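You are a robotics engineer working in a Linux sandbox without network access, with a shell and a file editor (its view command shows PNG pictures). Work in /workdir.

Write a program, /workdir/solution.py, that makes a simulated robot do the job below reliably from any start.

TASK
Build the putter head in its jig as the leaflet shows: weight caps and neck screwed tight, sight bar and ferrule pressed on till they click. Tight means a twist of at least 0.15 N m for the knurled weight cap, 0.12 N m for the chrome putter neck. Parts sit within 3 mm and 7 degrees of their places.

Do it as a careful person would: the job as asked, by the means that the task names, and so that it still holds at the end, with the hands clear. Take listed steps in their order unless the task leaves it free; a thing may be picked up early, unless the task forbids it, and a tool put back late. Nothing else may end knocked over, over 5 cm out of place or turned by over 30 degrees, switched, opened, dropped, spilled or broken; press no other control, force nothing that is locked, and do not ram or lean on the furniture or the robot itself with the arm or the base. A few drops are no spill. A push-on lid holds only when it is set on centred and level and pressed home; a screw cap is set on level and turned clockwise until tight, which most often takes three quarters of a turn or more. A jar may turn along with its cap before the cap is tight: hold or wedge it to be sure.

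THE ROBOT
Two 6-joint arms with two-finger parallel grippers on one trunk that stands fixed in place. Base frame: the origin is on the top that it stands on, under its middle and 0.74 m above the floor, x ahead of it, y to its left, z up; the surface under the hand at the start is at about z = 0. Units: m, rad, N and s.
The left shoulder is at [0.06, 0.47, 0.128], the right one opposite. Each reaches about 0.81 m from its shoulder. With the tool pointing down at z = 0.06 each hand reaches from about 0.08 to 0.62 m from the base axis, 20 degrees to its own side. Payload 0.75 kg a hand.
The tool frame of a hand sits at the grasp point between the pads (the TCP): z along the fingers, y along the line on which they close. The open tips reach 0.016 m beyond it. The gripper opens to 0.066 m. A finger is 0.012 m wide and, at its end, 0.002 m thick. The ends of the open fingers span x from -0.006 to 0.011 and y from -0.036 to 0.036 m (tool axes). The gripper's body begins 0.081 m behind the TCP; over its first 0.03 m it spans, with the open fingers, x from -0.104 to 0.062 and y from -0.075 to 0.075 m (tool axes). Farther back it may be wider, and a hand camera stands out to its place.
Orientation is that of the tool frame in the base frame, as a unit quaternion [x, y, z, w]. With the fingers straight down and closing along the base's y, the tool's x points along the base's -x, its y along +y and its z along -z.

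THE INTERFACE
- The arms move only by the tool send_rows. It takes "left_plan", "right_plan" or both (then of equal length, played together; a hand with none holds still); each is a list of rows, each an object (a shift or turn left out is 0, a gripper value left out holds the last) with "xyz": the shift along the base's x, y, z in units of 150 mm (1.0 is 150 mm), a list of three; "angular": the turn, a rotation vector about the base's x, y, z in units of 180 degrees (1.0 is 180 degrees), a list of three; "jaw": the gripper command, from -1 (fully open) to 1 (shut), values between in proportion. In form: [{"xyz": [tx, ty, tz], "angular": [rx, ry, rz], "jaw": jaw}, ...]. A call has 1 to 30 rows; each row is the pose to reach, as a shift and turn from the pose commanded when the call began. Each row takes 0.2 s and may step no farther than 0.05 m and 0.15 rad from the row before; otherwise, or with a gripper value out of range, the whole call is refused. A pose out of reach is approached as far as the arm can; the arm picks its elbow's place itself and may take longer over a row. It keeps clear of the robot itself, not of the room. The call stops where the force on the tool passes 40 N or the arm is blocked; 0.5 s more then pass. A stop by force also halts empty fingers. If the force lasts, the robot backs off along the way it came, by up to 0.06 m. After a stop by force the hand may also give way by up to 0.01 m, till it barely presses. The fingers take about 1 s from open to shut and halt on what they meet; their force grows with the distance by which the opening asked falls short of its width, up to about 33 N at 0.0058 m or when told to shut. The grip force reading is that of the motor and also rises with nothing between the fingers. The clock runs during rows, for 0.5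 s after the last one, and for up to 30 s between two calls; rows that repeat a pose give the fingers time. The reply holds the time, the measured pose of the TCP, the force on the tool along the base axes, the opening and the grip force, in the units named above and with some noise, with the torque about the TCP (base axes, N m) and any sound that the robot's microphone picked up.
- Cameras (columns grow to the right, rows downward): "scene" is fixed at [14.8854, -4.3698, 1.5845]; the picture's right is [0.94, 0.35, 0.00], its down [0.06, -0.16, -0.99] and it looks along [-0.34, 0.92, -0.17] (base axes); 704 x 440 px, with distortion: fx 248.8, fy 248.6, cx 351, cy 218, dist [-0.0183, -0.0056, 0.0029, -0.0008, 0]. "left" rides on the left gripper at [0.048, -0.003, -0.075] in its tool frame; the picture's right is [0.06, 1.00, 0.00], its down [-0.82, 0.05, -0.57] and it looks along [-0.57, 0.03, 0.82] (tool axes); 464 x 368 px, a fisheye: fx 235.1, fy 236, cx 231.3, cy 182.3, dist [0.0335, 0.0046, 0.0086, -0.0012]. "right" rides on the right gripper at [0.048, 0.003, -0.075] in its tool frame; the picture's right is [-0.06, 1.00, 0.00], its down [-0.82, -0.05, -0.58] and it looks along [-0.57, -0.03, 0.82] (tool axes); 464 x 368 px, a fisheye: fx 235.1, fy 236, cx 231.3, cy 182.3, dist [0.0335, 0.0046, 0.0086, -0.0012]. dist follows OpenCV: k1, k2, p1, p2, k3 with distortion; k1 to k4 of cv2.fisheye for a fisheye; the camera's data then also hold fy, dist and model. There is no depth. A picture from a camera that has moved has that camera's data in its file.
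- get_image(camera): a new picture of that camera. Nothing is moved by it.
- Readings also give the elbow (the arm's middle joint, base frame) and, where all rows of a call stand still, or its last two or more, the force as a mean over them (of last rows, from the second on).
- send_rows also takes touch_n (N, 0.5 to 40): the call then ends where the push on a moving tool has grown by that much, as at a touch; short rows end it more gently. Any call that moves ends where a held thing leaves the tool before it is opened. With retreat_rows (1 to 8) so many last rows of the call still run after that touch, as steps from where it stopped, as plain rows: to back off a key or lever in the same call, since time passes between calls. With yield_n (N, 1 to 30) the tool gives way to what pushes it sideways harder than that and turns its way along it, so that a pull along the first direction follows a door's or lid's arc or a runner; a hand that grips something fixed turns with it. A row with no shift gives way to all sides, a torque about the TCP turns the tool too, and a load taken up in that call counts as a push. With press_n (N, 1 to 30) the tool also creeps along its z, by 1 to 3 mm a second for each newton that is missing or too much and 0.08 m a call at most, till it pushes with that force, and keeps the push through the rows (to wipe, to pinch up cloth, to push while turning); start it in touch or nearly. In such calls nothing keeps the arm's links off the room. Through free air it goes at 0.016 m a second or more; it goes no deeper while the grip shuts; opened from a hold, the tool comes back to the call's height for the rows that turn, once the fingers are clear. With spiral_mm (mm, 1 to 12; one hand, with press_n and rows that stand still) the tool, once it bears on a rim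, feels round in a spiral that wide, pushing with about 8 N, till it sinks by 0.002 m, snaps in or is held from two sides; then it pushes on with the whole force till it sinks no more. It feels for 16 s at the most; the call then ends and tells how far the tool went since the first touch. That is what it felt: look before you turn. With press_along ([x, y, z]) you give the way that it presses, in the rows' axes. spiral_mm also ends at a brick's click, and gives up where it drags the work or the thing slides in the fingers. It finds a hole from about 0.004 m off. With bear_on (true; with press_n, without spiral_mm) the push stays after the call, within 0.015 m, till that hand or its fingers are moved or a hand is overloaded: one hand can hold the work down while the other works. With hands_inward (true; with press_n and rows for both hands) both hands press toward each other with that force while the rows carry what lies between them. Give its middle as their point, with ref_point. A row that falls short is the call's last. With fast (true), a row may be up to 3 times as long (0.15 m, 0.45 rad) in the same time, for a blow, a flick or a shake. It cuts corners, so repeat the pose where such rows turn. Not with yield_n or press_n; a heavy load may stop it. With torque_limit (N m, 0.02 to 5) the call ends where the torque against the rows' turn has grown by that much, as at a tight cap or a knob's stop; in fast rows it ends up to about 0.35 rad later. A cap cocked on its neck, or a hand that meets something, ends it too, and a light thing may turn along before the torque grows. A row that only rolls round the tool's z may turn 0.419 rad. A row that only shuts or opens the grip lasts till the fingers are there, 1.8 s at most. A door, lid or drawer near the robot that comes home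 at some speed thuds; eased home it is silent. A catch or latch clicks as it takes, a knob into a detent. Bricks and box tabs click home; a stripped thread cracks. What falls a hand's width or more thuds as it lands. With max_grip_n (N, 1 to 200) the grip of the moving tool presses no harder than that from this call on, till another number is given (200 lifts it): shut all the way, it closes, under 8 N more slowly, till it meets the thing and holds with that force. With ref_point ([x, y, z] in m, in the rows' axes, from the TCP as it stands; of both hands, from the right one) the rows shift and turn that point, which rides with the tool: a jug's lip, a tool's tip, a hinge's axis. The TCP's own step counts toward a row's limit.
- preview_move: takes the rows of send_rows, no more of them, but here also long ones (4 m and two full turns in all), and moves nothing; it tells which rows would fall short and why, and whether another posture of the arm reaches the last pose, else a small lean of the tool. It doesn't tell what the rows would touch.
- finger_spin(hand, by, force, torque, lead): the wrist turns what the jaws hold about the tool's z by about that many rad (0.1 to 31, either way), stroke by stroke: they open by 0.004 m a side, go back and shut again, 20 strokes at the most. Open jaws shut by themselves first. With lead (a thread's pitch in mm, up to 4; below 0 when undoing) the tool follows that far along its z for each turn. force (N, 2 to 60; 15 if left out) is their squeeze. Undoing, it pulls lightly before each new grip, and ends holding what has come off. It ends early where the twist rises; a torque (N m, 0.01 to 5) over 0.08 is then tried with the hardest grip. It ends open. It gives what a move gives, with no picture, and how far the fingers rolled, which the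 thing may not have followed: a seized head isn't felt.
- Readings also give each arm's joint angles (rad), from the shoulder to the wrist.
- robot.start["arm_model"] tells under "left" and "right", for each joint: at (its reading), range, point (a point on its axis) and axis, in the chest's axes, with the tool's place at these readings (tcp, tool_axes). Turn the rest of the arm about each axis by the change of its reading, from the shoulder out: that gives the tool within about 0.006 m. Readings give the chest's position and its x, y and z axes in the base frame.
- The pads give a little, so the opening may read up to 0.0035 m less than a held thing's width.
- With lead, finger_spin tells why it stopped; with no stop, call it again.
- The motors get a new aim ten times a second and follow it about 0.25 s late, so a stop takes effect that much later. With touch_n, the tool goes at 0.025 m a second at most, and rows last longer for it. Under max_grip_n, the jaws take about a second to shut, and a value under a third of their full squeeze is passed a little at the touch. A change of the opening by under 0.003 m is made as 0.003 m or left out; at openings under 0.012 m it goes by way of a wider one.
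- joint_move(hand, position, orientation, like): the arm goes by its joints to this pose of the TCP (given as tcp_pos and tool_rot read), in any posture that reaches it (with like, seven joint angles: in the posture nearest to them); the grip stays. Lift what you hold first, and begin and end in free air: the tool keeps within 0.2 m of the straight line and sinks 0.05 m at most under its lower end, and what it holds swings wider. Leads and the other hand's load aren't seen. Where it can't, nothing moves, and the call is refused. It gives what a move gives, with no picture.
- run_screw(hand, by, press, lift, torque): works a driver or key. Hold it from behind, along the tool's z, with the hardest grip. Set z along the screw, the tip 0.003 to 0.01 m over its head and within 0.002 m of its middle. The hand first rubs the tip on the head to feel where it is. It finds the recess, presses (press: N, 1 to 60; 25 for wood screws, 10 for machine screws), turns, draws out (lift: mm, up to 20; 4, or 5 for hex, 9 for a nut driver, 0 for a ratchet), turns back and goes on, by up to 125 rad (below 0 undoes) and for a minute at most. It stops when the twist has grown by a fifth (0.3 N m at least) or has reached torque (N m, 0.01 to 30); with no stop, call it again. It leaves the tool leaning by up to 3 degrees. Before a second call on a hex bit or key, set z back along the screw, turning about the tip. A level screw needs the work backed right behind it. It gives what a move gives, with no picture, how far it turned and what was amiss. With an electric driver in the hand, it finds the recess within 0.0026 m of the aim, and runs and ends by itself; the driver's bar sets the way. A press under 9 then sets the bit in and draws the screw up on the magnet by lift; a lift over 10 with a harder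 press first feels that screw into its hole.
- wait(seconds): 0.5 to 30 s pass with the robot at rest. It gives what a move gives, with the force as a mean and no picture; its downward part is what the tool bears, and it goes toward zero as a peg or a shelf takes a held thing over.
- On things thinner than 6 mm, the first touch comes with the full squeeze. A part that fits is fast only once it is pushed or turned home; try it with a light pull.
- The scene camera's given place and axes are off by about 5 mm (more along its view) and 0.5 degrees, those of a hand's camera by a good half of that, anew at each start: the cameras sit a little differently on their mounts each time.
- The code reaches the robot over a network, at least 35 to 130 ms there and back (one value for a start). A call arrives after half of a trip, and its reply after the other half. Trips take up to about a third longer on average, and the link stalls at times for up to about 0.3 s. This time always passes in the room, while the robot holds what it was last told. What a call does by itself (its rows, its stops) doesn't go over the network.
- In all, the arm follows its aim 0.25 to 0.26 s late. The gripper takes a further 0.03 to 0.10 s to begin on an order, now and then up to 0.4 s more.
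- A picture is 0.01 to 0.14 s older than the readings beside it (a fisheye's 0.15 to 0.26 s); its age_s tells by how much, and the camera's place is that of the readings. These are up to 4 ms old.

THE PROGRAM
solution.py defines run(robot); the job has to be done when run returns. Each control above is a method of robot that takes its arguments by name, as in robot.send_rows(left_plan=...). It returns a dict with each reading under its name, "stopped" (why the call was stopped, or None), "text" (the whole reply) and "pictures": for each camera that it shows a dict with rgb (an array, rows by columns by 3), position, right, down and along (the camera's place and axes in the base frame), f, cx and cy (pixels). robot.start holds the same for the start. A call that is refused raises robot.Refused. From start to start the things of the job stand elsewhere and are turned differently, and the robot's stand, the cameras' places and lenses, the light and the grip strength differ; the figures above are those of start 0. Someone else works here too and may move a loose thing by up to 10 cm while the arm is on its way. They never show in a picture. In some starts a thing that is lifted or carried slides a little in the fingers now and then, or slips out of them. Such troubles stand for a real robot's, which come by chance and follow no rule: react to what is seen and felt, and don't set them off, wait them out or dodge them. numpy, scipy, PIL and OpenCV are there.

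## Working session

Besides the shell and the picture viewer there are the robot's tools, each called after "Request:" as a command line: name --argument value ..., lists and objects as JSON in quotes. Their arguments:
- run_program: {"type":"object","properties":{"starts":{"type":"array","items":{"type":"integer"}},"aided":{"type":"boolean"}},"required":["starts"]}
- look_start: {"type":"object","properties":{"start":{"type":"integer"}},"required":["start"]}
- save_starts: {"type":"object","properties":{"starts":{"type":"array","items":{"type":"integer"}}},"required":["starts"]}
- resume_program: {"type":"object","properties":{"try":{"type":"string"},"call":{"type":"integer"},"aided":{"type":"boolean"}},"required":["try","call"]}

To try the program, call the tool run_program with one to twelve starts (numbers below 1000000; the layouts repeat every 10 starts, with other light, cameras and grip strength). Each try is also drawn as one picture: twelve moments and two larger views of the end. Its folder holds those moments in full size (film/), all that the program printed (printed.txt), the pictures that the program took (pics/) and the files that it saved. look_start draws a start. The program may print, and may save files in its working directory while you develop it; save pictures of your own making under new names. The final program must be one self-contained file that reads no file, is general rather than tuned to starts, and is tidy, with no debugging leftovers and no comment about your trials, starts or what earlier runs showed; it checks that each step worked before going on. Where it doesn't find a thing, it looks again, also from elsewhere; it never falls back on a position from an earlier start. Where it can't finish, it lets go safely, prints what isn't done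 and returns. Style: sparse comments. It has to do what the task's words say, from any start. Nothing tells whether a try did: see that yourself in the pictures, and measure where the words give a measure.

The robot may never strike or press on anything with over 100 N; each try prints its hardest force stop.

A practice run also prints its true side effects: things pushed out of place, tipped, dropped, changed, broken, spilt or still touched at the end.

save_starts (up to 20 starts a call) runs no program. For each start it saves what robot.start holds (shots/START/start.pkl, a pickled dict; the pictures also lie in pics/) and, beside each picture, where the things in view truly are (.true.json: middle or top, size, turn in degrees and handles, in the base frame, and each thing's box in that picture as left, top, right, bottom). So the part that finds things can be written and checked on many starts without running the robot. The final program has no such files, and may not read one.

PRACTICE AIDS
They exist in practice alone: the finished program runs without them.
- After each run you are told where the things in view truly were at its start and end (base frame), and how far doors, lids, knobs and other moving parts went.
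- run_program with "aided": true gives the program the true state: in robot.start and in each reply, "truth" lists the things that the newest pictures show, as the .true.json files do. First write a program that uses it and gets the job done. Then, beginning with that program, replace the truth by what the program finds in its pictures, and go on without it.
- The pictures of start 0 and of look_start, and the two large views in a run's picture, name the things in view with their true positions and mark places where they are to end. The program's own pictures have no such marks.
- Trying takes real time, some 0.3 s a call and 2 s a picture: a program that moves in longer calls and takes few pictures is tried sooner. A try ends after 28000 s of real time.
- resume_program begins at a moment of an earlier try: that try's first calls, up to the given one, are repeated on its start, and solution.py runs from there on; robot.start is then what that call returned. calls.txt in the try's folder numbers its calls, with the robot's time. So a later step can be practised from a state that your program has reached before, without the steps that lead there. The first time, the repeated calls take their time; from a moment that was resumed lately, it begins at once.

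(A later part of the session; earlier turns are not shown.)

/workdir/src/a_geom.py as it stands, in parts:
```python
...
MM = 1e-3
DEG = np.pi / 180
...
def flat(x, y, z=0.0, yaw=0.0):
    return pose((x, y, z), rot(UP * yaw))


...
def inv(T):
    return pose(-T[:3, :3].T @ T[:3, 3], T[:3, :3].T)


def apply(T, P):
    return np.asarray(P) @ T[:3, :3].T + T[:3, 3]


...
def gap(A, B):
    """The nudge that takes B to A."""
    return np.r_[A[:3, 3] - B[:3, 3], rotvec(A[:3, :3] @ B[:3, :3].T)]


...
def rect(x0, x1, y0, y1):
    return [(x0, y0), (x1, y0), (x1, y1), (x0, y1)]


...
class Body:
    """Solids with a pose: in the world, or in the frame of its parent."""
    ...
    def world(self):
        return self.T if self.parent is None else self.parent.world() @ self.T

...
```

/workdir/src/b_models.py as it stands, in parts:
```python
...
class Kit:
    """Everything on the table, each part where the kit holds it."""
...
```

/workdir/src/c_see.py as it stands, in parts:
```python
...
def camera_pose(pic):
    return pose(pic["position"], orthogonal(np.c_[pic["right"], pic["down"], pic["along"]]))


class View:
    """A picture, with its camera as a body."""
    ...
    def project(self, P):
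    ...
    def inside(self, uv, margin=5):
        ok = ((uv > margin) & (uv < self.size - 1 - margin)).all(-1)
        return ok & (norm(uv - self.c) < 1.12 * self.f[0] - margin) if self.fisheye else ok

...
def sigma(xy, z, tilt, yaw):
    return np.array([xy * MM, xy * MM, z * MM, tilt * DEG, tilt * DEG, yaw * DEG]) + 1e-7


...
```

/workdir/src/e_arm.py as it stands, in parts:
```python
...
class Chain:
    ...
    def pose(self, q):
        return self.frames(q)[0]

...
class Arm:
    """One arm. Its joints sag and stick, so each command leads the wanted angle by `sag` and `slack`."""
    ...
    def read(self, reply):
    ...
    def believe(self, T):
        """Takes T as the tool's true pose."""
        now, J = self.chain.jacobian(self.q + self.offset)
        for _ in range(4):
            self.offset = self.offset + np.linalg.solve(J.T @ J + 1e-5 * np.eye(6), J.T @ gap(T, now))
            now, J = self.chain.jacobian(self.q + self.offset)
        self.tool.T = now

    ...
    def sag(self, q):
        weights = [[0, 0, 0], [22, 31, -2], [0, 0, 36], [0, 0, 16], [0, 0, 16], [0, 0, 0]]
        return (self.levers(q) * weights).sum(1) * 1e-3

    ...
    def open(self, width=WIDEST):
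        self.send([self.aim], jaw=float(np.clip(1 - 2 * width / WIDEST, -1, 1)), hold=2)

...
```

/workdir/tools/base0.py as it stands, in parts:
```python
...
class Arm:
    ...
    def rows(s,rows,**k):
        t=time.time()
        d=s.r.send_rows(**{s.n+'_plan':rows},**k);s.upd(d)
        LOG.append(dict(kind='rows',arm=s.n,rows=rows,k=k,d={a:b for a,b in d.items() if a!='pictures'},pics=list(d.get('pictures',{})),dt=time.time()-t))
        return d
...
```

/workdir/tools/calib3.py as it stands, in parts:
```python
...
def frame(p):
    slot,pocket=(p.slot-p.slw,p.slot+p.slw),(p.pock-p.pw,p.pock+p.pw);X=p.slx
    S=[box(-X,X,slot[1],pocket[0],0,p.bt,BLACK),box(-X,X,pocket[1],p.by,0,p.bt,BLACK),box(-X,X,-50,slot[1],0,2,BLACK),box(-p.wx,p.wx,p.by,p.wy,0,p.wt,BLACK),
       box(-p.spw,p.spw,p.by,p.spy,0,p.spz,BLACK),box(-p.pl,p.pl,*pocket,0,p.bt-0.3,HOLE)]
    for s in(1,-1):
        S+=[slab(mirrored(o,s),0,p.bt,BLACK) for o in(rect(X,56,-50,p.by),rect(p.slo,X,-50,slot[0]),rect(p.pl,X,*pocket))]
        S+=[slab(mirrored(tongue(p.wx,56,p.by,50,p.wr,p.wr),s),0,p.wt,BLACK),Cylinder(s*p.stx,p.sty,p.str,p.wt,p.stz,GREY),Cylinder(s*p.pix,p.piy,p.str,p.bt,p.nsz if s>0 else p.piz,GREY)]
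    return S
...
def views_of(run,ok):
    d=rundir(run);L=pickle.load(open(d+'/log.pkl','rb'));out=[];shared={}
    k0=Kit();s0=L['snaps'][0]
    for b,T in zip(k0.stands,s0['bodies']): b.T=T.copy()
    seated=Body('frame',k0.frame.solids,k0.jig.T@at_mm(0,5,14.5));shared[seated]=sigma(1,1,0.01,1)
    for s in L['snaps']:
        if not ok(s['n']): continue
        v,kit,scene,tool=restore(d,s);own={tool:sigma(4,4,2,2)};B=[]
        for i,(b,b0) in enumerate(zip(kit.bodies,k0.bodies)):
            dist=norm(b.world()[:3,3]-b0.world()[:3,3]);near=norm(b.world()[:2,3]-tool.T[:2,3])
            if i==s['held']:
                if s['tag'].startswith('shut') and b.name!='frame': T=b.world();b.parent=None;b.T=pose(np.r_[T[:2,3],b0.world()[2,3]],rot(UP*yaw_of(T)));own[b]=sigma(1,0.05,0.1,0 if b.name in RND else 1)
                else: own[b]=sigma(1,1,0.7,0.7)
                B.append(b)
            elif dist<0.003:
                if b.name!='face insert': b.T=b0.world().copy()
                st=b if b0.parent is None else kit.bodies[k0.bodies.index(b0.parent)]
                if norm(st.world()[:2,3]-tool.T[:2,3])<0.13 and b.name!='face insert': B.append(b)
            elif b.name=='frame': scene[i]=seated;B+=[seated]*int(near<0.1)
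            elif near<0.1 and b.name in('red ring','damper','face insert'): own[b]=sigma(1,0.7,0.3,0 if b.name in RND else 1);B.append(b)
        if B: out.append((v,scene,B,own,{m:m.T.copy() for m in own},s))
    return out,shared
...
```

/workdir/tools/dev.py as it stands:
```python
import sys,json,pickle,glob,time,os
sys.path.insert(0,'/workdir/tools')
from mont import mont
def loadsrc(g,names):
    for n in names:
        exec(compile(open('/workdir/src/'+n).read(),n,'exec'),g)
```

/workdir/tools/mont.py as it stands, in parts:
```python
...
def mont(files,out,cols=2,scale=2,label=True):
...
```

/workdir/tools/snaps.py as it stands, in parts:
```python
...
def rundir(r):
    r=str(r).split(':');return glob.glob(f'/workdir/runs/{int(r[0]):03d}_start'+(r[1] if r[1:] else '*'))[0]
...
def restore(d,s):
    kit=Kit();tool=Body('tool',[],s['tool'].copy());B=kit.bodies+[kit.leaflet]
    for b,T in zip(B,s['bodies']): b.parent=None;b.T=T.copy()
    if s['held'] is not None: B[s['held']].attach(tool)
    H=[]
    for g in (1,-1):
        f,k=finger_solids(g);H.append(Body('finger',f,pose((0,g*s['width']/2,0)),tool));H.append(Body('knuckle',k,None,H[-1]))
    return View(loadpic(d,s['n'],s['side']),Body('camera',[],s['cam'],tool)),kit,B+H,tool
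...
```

View /workdir/view/a.png

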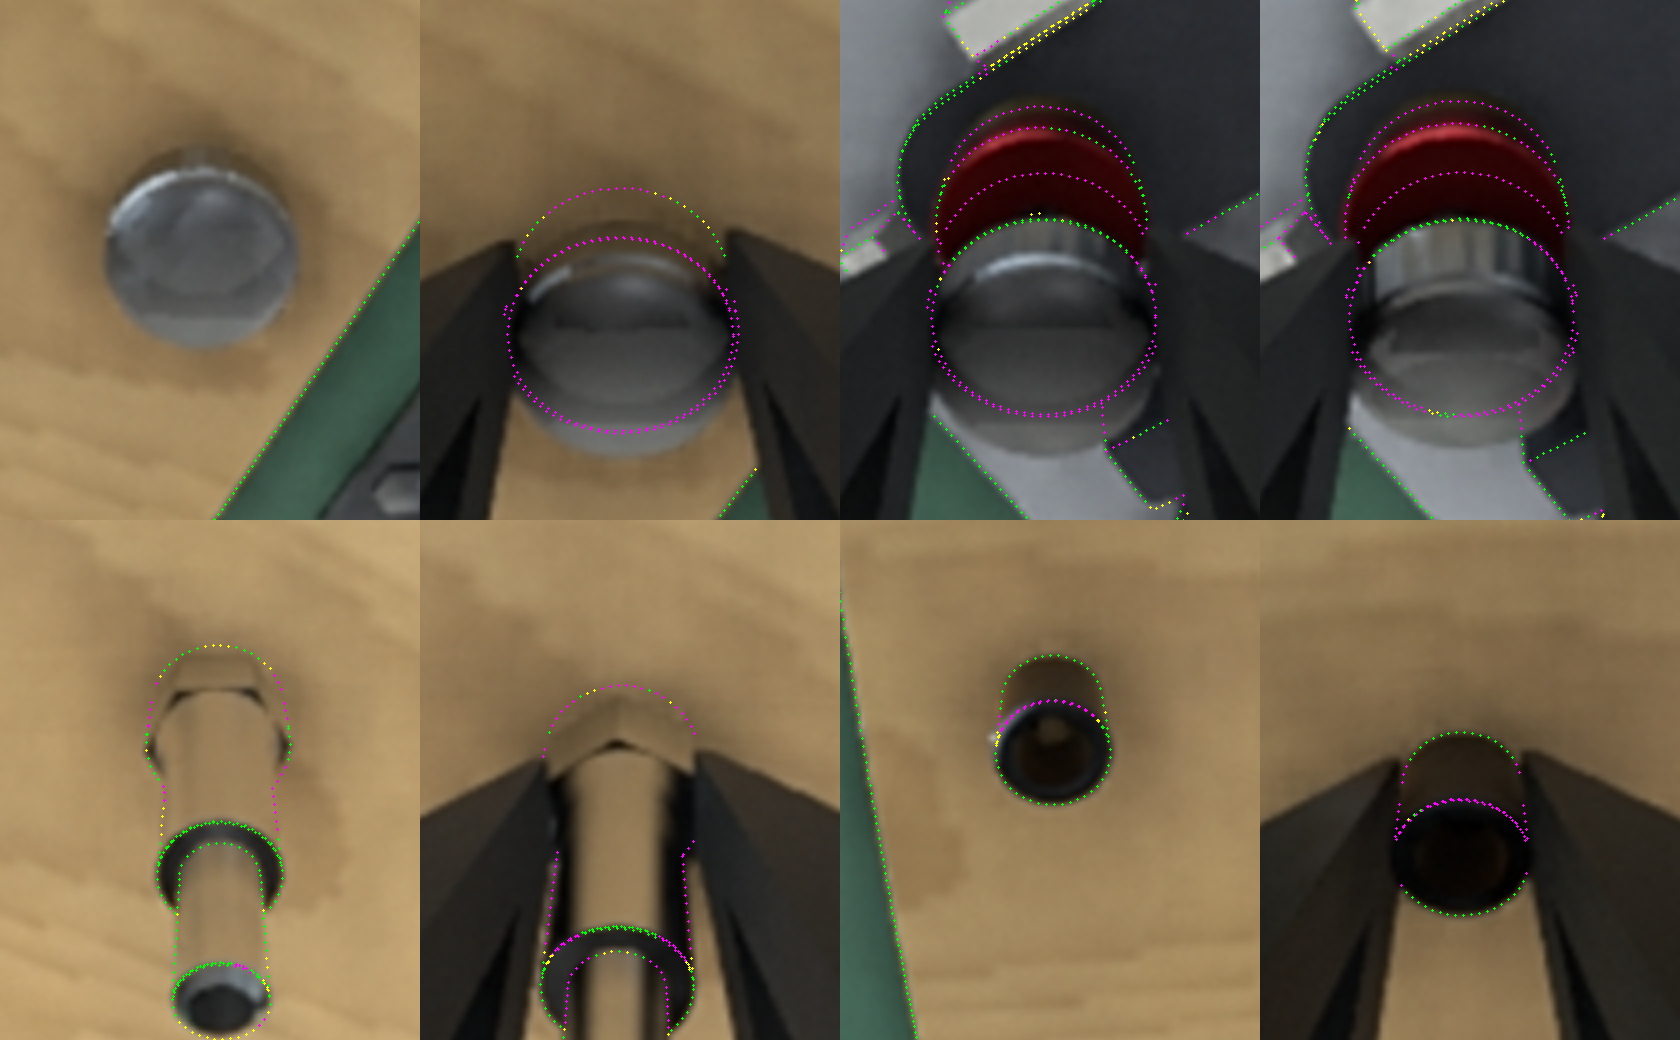

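```bash
cd /workdir && python3 - <<'E'
s=open('tools/calib3.py').read()
s=s.replace("T=b.world();b.parent=None;b.T=pose(","T=b0.world() if b.name=='weight cap' else b.world();inh[b.name]=inv(tool.T)@T;b.parent=None;b.T=pose(")
s=s.replace("                else: own[b]=sigma(1,1,0.7,0.7)","                else:\n                    own[b]=sigma(1,1,0.7,0.7)\n                    if b.name=='weight cap': b.T=inh[b.name]")
s=s.replace("out=[];shared={}","out=[];shared={};inh={}").replace("elif dist<0.003:","elif dist<0.006:").replace("ct=11.5","ct=11.7")
open('tools/calib3.py','w').write(s)
E
python3 tools/calib3.py 500,502,509,513,517,531,540,546 | grep -v -E "damper|insert|red ring" | tail -16 | cut -c1-2000 | grep -o -E "^[0-9\[].*|c[rht]=\S+"; python3 -c "
import pickle;p=pickle.load(open('/workdir/tools/c3.pkl','rb'))[0];print({k:round(p[k],2) for k in ('cr','ch','ct')})"
```

```text
cr=11.83(0.03)
ch=10.81(0.07)
ct=11.34(0.03)
[-0.15  5.02 16.12]
[ 0.59  4.82 16.36]
500 tool [ 310.49 -272.23   70.53] [-0.71 -0.48  1.38  0.02  0.26  0.1 ]
502 tool [ 308.84 -275.85   48.79] [-0.2   0.07 -0.   -0.09 -0.11 -0.07]
509 tool [ 308.67 -276.11   27.02] [-0.18 -0.    0.01 -0.02 -0.13 -0.08]
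509 weight cap [ 311.92 -274.51    8.  ] [ 0.2   0.18 -0.   -0.    0.    0.  ]
513 tool [ 313.78 -172.34   86.93] [-0.53 -0.1   0.18  0.13 -0.3   0.06]
513 weight cap [-3.24 -0.57 18.31] [-0.07 -0.28 -0.7   0.19 -0.15  0.  ]
517 tool [ 312.65 -171.99   65.62] [-0.39 -0.05  0.24  0.12 -0.28  0.11]
517 weight cap [-3.72  0.02 19.05] [-0.55  0.31  0.04  0.04 -0.01 -0.01]
531 tool [ 313.53 -169.88   59.73] [-0.51 -0.13  0.25  0.25 -0.37  0.15]
531 weight cap [-2.8  -0.17 19.04] [ 0.37  0.13  0.03 -0.04  0.18  0.02]
540 tool [ 311.89 -335.92   46.18] [ 0.06  0.12 -0.03 -0.02 -0.    0.05]
546 tool [ 312.64 -335.03   26.08] [ 0.99 -1.09  0.29  0.13  0.55  0.2 ]
546 weight cap [ 312.36 -335.09    8.  ] [ 0.38 -0.4  -0.    0.    0.   -0.  ]
{'cr': np.float64(11.83), 'ch': np.float64(10.81), 'ct': np.float64(11.34)}
```

View /workdir/view/a.png

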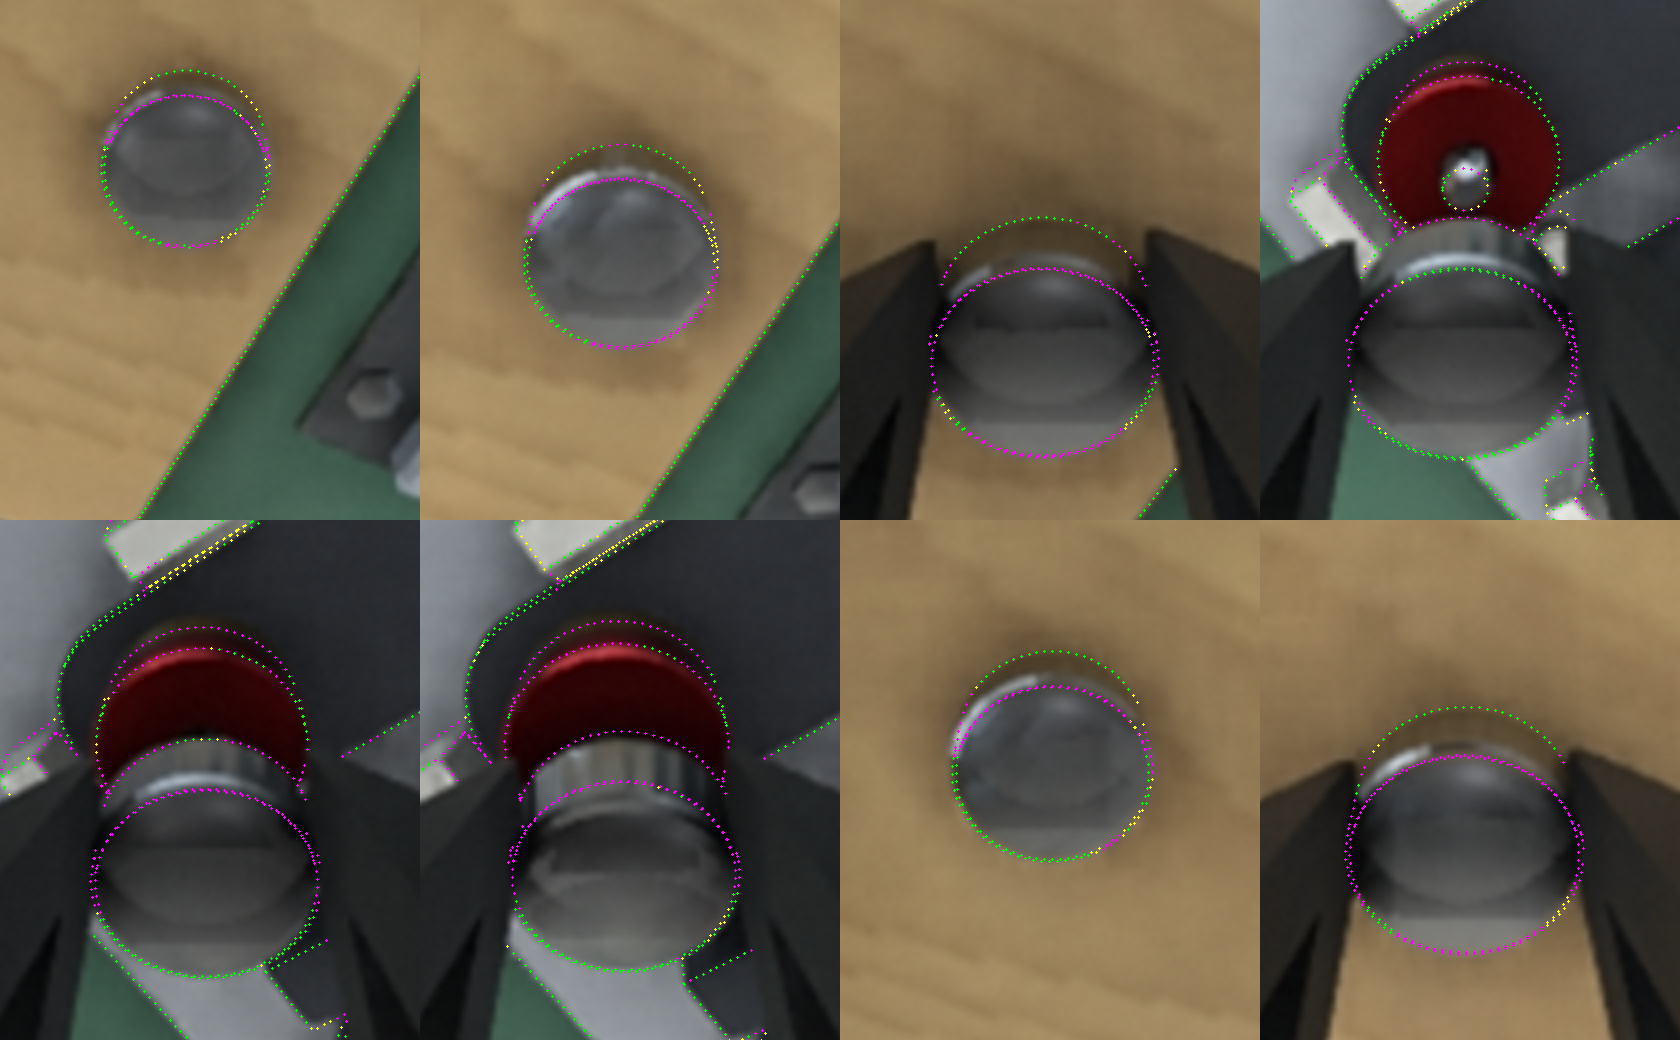

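```bash
cd /workdir && cat > tools/calib4.py <<'E'
import sys;sys.path.insert(0,'/workdir/tools')
from snaps import *
from scipy.optimize import least_squares
np.set_printoptions(suppress=True,linewidth=200,precision=2)
par,V=pickle.load(open('tools/c3.pkl','rb'));L=pickle.load(open(rundir('10:3')+'/log.pkl','rb'));st=L['start']
k0=Kit();truth={'jig':flat(.28,-.1305,0,-90*DEG),'frame':flat(.318,.06,0,-94*DEG),'peg board':flat(.314,-.361,0,-90*DEG),'plate rest':flat(.179,.22,0,-87*DEG)}
bel={b.name:T for b,T in zip(k0.stands,L['snaps'][0]['bodies'])}
for side in('right','left'):
    a=Arm(None,side,st);rows=[]
    for n,s,q,T,tag,names in V:
        if s!=side: continue
        m=[k for k in truth if k in names]
        if len(m)>1 and 'jig' in m and n>22 and set(m)<={'jig','frame'}: m=['jig']
        if len(m)!=1: continue
        Tt=truth[m[0]]@inv(bel[m[0]])@T
        a.offset=np.zeros(6);a.q=q;a.believe(Tt);rows.append((n,m[0],q,Tt,a.offset.copy(),tag))
        if len(sys.argv)>1: print(n,m[0][:5],tag[:4],q.round(2),(a.offset*1e3).round(1),gap(Tt,a.chain.pose(q))*[1e3,1e3,1e3,57.3,57.3,57.3])
    def res(x,comp):
        out=[]
        for n,m,q,T,_,tag in rows:
            off=x[:6]+(x[6:12]*a.sag(q)*1e3 if comp else 0)
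            d=gap(T,a.chain.pose(q+off*1e-3));out.append(d*[1e3,1e3,1e3,57.3,57.3,57.3])
        return np.array(out)
    for comp in(0,1):
        r=least_squares(lambda x:np.r_[(res(x,comp)*[1,1,1,3,3,3]).ravel(),x*1e-2],np.zeros(12));R=res(r.x,comp)
        print(side,comp,r.x,'rms',R.std(0))
        for m in truth:
            k=[i for i,w in enumerate(rows) if w[1]==m]
            if k: print('   ',m,len(k),R[k].mean(0),R[k].std(0))
E
python3 tools/calib4.py 1 | awk 'NR%3==0 || /rms|^    /'
```

```text
22 frame shut [1.09 1.04 0.55 0.08 1.57 1.23] [ 33.1  -9.9  23.5 -69.7 -27.7 -31.7] [-4.3   3.68 -1.87 -0.97 -3.96  3.73]
30 jig over [0.96 0.29 1.79 0.09 1.08 1.01] [ 35.7  -2.5   0.1 -67.8 -13.2 -31.6] [-0.75  3.13  0.41 -1.09 -3.35  5.72]
44 peg b pick [ 0.44  0.12  1.94  0.07  1.11 -1.07] [ 33.   -7.5   9.3 -69.8 -20.2 -29.6] [ 1.09 -0.25 -0.16 -2.66 -2.55  5.44]
57 jig over [ 1.02  0.21  1.79  0.08  1.15 -0.49] [ 33.7  -7.5   8.1 -68.9 -20.5 -34.5] [ 0.15  1.4   0.21 -0.77 -3.73  5.5 ]
86 jig over [ 1.04  0.26  1.79  0.04  1.15 -0.46] [ 33.9  -6.4   5.5 -68.9 -18.4 -33.1] [ 0.43  2.18  0.8  -0.72 -3.52  5.64]
146 jig held [ 1.04  0.27  1.81  0.05  1.12 -0.47] [ 33.8  -3.6   1.5 -68.3 -15.1 -32.6] [ 0.45  2.74  0.76 -0.77 -3.4   5.68]
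286 peg b pick [ 0.57 -0.16  2.41  0.06  0.91  0.11] [ 41.7  -6.8   6.  -69.2 -16.1 -20.4] [ 1.33 -0.07 -0.03 -2.01 -2.55  6.04]
296 jig over [0.83 0.25 1.79 0.07 1.11 0.38] [ 39.1 -11.5  12.5 -75.4 -24.7 -24.1] [-0.91  2.11  0.83 -1.52 -3.82  5.55]
307 jig free [0.82 0.27 1.77 0.09 1.14 0.38] [ 35.  -10.   11.6 -69.3 -24.7 -32.3] [-0.31  1.67  0.22 -1.32 -3.57  5.57]
317 peg b shut [ 0.76  0.01  2.3   0.07  0.85 -0.21] [ 35.8  -2.9   2.6 -66.8 -16.5 -26.1] [ 1.44  1.58 -0.03 -1.34 -2.7   6.1 ]
325 jig over [ 0.94  0.46  1.48  0.07  1.24 -0.02] [ 32.6  -9.4  11.4 -67.1 -24.  -34. ] [-1.04  2.63  0.7  -0.96 -3.66  5.17]
424 jig over [ 0.95  0.45  1.5   0.07  1.23 -0.02] [ 31.4   0.4  -2.7 -64.4 -10.9 -36.2] [-0.36  3.46  0.12 -1.27 -3.26  5.19]
440 peg b pick [ 0.05 -0.37  2.48  0.06  1.06  0.11] [ 38.8 -16.    9.5 -69.5 -11.6 -24.1] [-0.28 -4.33  0.46 -3.33 -1.28  5.62]
454 jig over [ 0.84  0.21  1.78  0.05  1.14 -0.13] [ 30.3  -0.   -3.  -63.3  -8.1 -37.9] [ 1.14  2.17  0.65 -1.68 -2.96  5.38]
465 jig held [ 0.84  0.25  1.87  0.05  0.99 -0.14] [ 30.2  -0.5  -2.6 -62.7  -8.3 -37.5] [ 0.47  2.77  0.75 -1.55 -2.83  5.73]
473 peg b pick [ 0.34 -0.25  2.5   0.07  0.91 -0.13] [ 42.8  -8.9   6.5 -70.8 -13.7 -16.9] [ 1.15 -1.66  0.09 -2.64 -2.    5.94]
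485 jig over [ 0.94  0.41  1.54  0.07  1.18 -0.03] [ 31.5   1.3  -3.3 -65.1 -10.2 -36. ] [-0.46  3.46 -0.08 -1.39 -3.32  5.21]
498 jig free [ 0.94  0.41  1.52  0.07  1.2  -0.02] [ 31.8  -0.2  -1.5 -65.8 -12.5 -37. ] [-0.42  3.47  0.17 -1.34 -3.44  5.23]
509 peg b shut [0.62 0.11 2.16 0.07 0.89 0.17] [ 37.2  -5.    6.3 -69.9 -18.9 -27.5] [ 0.41  1.68 -0.16 -1.83 -2.69  6.25]
517 jig over [ 0.83  0.24  1.82  0.07  1.09 -0.15] [ 30.6   0.4  -2.9 -62.6  -6.9 -37.7] [ 0.55  2.13  0.26 -1.65 -2.79  5.58]
540 peg b pick [ 0.45 -0.01  2.24  0.08  0.93 -0.01] [ 37.6  -8.5   9.  -69.7 -18.9 -25.9] [ 0.56 -0.01 -0.05 -2.33 -2.42  6.04]
778 peg b pick [ 0.16  0.08  2.11  0.08  0.97 -1.35] [ 31.4 -11.3  12.2 -71.7 -22.  -33.3] [ 0.51 -1.61  0.26 -3.08 -1.82  6.06]
820 peg b pick [ 0.26 -0.1   2.3   0.07  0.96 -0.21] [ 35.8 -11.3  10.8 -70.3 -18.1 -28.8] [ 0.45 -1.83  0.09 -2.83 -1.95  6.05]
856 peg b pick [ 0.03 -0.1   2.34  0.07  0.92  0.1 ] [ 32.5 -14.8  14.9 -68.2 -22.5 -35.4] [-0.4  -2.39  0.01 -3.02 -1.5   6.26]
right 0 [ 33.51  -5.31   5.66 -67.28 -17.31 -32.45   0.     0.     0.     0.     0.     0.  ] rms [0.87 0.69 0.8  0.13 0.24 0.12]
    jig 40 [0.34 0.33 0.21 0.   0.03 0.07] [0.55 0.42 0.4  0.16 0.29 0.06]
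    frame 3 [ 0.09 -0.3  -3.24 -0.13 -0.04 -0.1 ] [0.13 0.75 0.42 0.06 0.04 0.08]
    peg board 30 [-0.98  0.17  0.33 -0.07 -0.12 -0.08] [0.65 0.91 0.39 0.09 0.13 0.12]
right 1 [ 33.54 -14.26  27.2  -65.68 -15.95 -32.42   0.    -0.62   2.34  -9.96 -15.59   0.  ] rms [0.74 0.76 0.45 0.13 0.23 0.12]
    jig 40 [0.22 0.17 0.22 0.01 0.04 0.06] [0.59 0.5  0.36 0.14 0.27 0.06]
    frame 3 [ 0.08 -0.36 -1.12  0.02 -0.11 -0.11] [0.08 0.68 0.5  0.05 0.08 0.08]
    peg board 30 [-0.57  0.32 -0.18 -0.1  -0.05 -0.07] [0.71 1.   0.28 0.09 0.15 0.12]
159 plate shut [ 1.36 -0.29  2.61  0.12  0.49 -0.18] [  3.1   1.6   1.1 -33.3   6.3 -40.3] [ 1.74  2.42 -1.37  0.82 -2.01 -3.68]
167 jig over [ 1.24  0.81  0.88  0.14  1.11 -0.32] [  3.3   1.8 -10.5 -20.9  12.4 -39.9] [ 1.35  0.7   1.39  0.57 -1.85 -2.57]
268 jig over [ 1.24  0.8   0.9   0.15  1.09 -0.33] [  6.8   2.4  -9.5 -29.7   9.7 -33.6] [ 0.8   0.36  0.64  0.66 -2.25 -2.46]
687 plate pick [ 1.11 -0.13  2.23  0.06  1.04  1.18] [  7.1  -0.4  -1.4 -29.5   8.4 -39.4] [ 2.18  2.55  0.28  0.91 -1.16 -3.53]
left 0 [  6.1   -3.86   2.38 -28.04   2.83 -38.17   0.     0.     0.     0.     0.     0.  ] rms [0.44 0.72 0.56 0.16 0.25 0.14]
    jig 8 [ 0.12 -0.84  0.25  0.06  0.06  0.1 ] [0.44 0.16 0.49 0.11 0.29 0.07]
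    plate rest 6 [ 0.45  0.38 -0.34  0.18  0.13 -0.17] [0.36 0.56 0.48 0.18 0.15 0.03]
left 1 [  5.82   0.85   3.43 -30.5    4.35 -38.27  -0.     0.17   0.28   8.97   0.12   0.  ] rms [0.43 0.68 0.49 0.15 0.25 0.12]
    jig 8 [ 0.11 -0.56 -0.    0.09 -0.    0.09] [0.44 0.15 0.48 0.11 0.29 0.07]
    plate rest 6 [ 0.19  0.38  0.18 -0.02  0.13 -0.13] [0.4  0.74 0.48 0.18 0.15 0.03]
```

```bash
cd /workdir && python3 tools/snaps.py 10:3 146r,150r,150,280r,759r,770r,774r,790r 4 1 60 0 404 300; python3 - <<'E'
import cv2,glob,sys
sys.path.insert(0,'tools')
from snaps import *
d=rundir('10:3');S=pickle.load(open(d+'/log.pkl','rb'))['snaps']
print([f for f in glob.glob('start0/*')+glob.glob('view/*')+glob.glob('pics/*')])
E
```

```text
['start0/pics', 'view/a.png', 'view/b.png']
```

View /workdir/view/a.png

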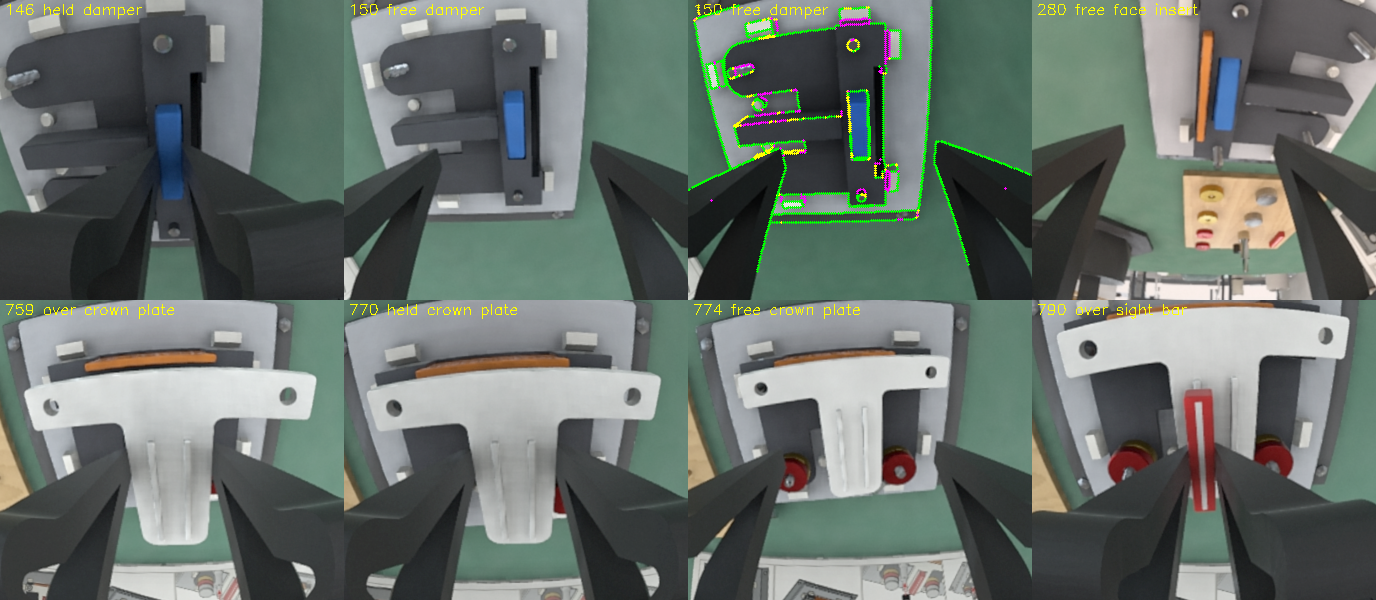

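```bash
cd /workdir && for r in 002_start1 004_start6 005_start6 006_start6 007_start6; do echo $r $(ls runs/$r/pics | grep png | tr '\n' ' ') $(ls runs/$r | grep -v -E "calls|film|pics|printed|solution"); done; cat tools/mont.py | head -20
```

```text
002_start1 000_left.png 000_right.png 000_scene.png
004_start6 000_left.png 000_right.png 000_scene.png 002_right.png log.pkl
005_start6 000_left.png 000_right.png 000_scene.png 002_right.png 004_right.png 006_right.png 009_right.png 011_right.png 013_right.png 015_right.png 018_right.png 020_right.png 022_right.png 024_right.png 027_right.png 029_right.png log.pkl
006_start6 000_left.png 000_right.png 000_scene.png 002_right.png 004_right.png 007_right.png 009_right.png 012_right.png 014_right.png 017_right.png 019_right.png 021_right.png 024_right.png 026_right.png 029_right.png 031_right.png 035_right.png 037_right.png 040_right.png 042_right.png 045_right.png 047_right.png 051_right.png 053_right.png 056_right.png 058_right.png 062_left.png 064_left.png 066_left.png 069_left.png 071_left.png 074_left.png 076_left.png 079_left.png 081_left.png 083_left.png 086_left.png 088_left.png 091_left.png log.pkl
007_start6 000_left.png 000_right.png 000_scene.png 006_right.png 009_right.png 011_right.png 013_right.png 016_right.png 018_right.png 021_right.png 024_left.png 027_left.png 029_left.png 031_left.png 034_left.png 036_right.png 039_right.png 041_right.png 043_right.png 046_right.png 048_right.png 050_right.png 053_right.png 055_right.png 058_right.png 061_right.png 067_right.png 072_right.png 076_right.png 082_right.png 085_right.png 088_right.png 094_right.png 100_right.png 103_right.png 109_right.png 112_right.png 116_right.png 121_right.png 127_right.png 130_right.png 136_right.png 139_right.png log.pkl
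import sys,cv2,numpy as np
def mont(files,out,cols=2,scale=2,label=True):
    ims=[]
    for f in files:
        im=cv2.imread(f) if isinstance(f,str) else f
        im=cv2.resize(im,None,fx=scale,fy=scale,interpolation=cv2.INTER_CUBIC)
        if label and isinstance(f,str): cv2.putText(im,f[-34:],(4,im.shape[0]-6),0,0.5,(0,255,255),1)
        ims.append(im)
    h=max(i.shape[0] for i in ims);w=max(i.shape[1] for i in ims)
    rows=(len(ims)+cols-1)//cols
    M=np.zeros((rows*h,cols*w,3),np.uint8)
    for k,i in enumerate(ims):
        M[k//cols*h:k//cols*h+i.shape[0],k%cols*w:k%cols*w+i.shape[1]]=i
    cv2.imwrite(out,M)
if __name__=='__main__':
    mont(sys.argv[4:],sys.argv[1],int(sys.argv[2]),float(sys.argv[3]))
```

```bash
cd /workdir && python3 - <<'E'
import sys;sys.path.insert(0,'tools')
from snaps import *
# rectify the leaflet from whichever picture sees it largest
Lf=flat(.549,-.235,0,-95*DEG);best=[]
u,v=np.meshgrid(np.linspace(-.21,.21,1260),np.linspace(1,0,900))
for sgn in(1,):
  P=apply(Lf,np.stack([u,-0.097+v*0.142,v*0.265],-1))
  for f in glob.glob('runs/00[4-7]_start6/pics/*t.json'):
    j=json.load(open(f));j['rgb']=cv2.imread(f[:-5]+'.png');w=View(j,Body('c',[],camera_pose(j)));uv=w.project(P[::30,::30]);ok=w.inside(uv)
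    a=np.abs(np.cross(np.diff(uv,axis=0)[:,:-1],np.diff(uv,axis=1)[:-1]))*ok[1:,1:]
    best.append((a[:14,18:].sum(),f,w))
best.sort(key=lambda b:-b[0]);print([(round(b[0]),b[1]) for b in best[:4]])
mont([b[1][:-5]+'.png' for b in best[:2]],'view/a.png',2,2)
E
```

```text
[(48355, 'runs/005_start6/pics/006_right.json'), (45569, 'runs/005_start6/pics/004_right.json'), (35087, 'runs/005_start6/pics/018_right.json'), (35026, 'runs/005_start6/pics/020_right.json')]<stdin>:10: DeprecationWarning: Arrays of 2-dimensional vectors are deprecated. Use arrays of 3-dimensional vectors instead. (deprecated in NumPy 2.0)
```

View /workdir/view/a.png

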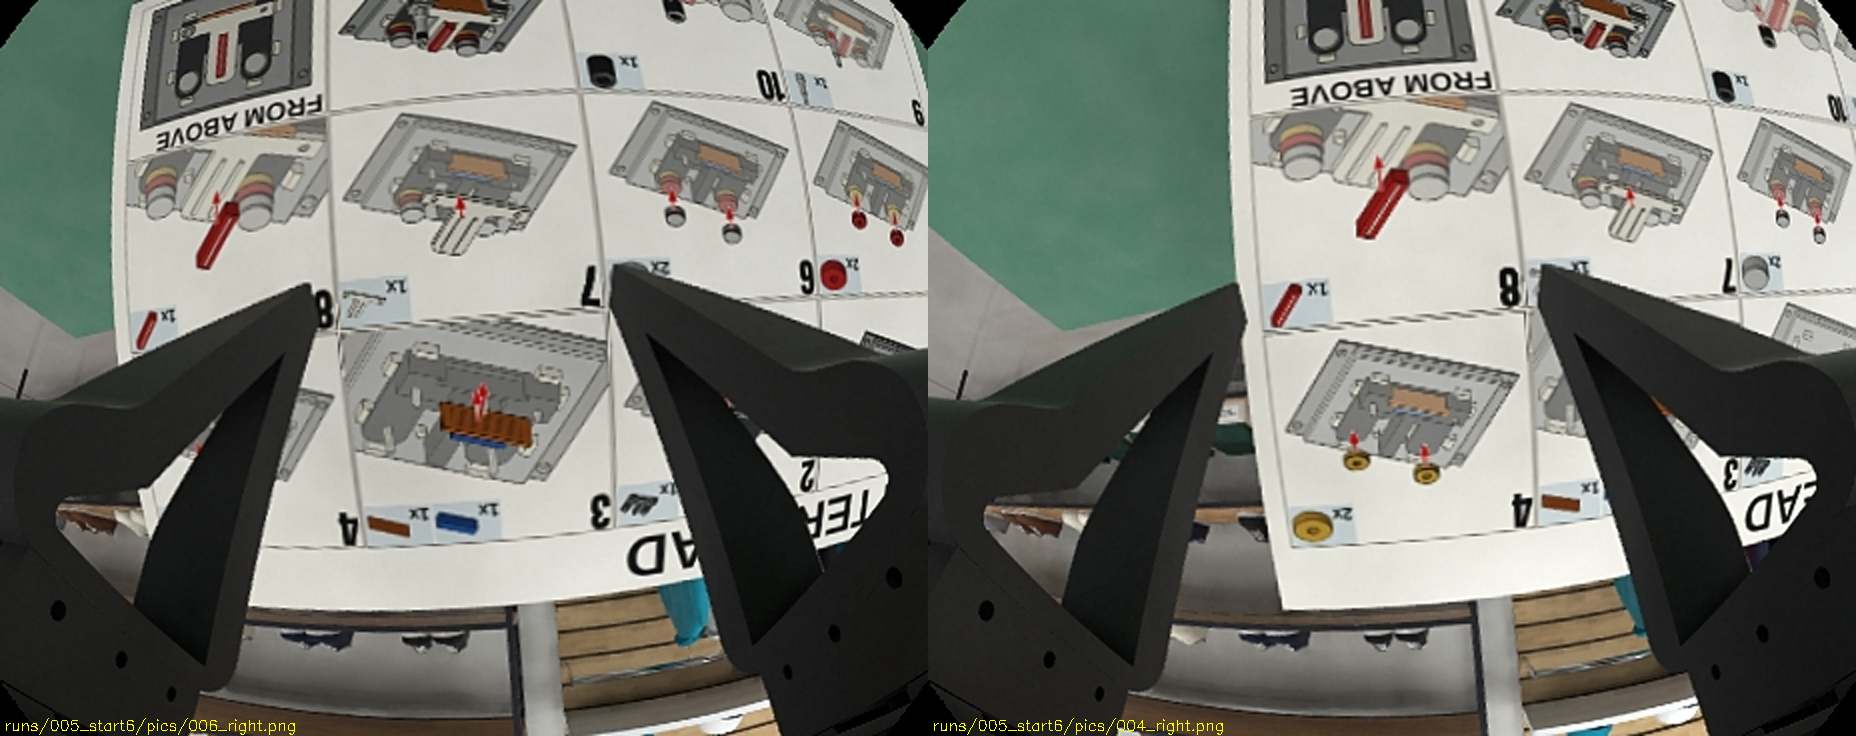

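```bash
cd /workdir && python3 - <<'E'
import sys;sys.path.insert(0,'tools')
from snaps import *
ims=[]
for run,n in(('10:3',6),('10:3',22),('10:3',57),('10:3',42)):
    d=rundir(run);s=[s for s in pickle.load(open(d+'/log.pkl','rb'))['snaps'] if s['n']==n][0];v,kit,scene,tool=restore(d,s)
    F=kit.frame.world();c=v.project(apply(F,np.array([0,-38,18])*MM)).astype(int);x0,y0=max(0,c[0]-65),max(0,c[1]-55);S=6
    im=cv2.resize((np.clip(v.rgb/110,0,1)**0.7*255).astype(np.uint8)[y0:y0+110,x0:x0+130,::-1],None,fx=S,fy=S,interpolation=cv2.INTER_CUBIC)
    for z,col in((20,(0,255,0)),(12,(0,255,255)),(6,(0,0,255))):
        for x,y in rect(-20.5,20.5,-40.1,-29.1):
            u=(v.project(apply(F,np.array([x,y,z])*MM))-[x0,y0]+.5)*S;cv2.circle(im,tuple(u.astype(int)),3,col,-1)
    ims.append(im)
mont(ims,'view/a.png',2,1)
E
```

```text
(no output)
```

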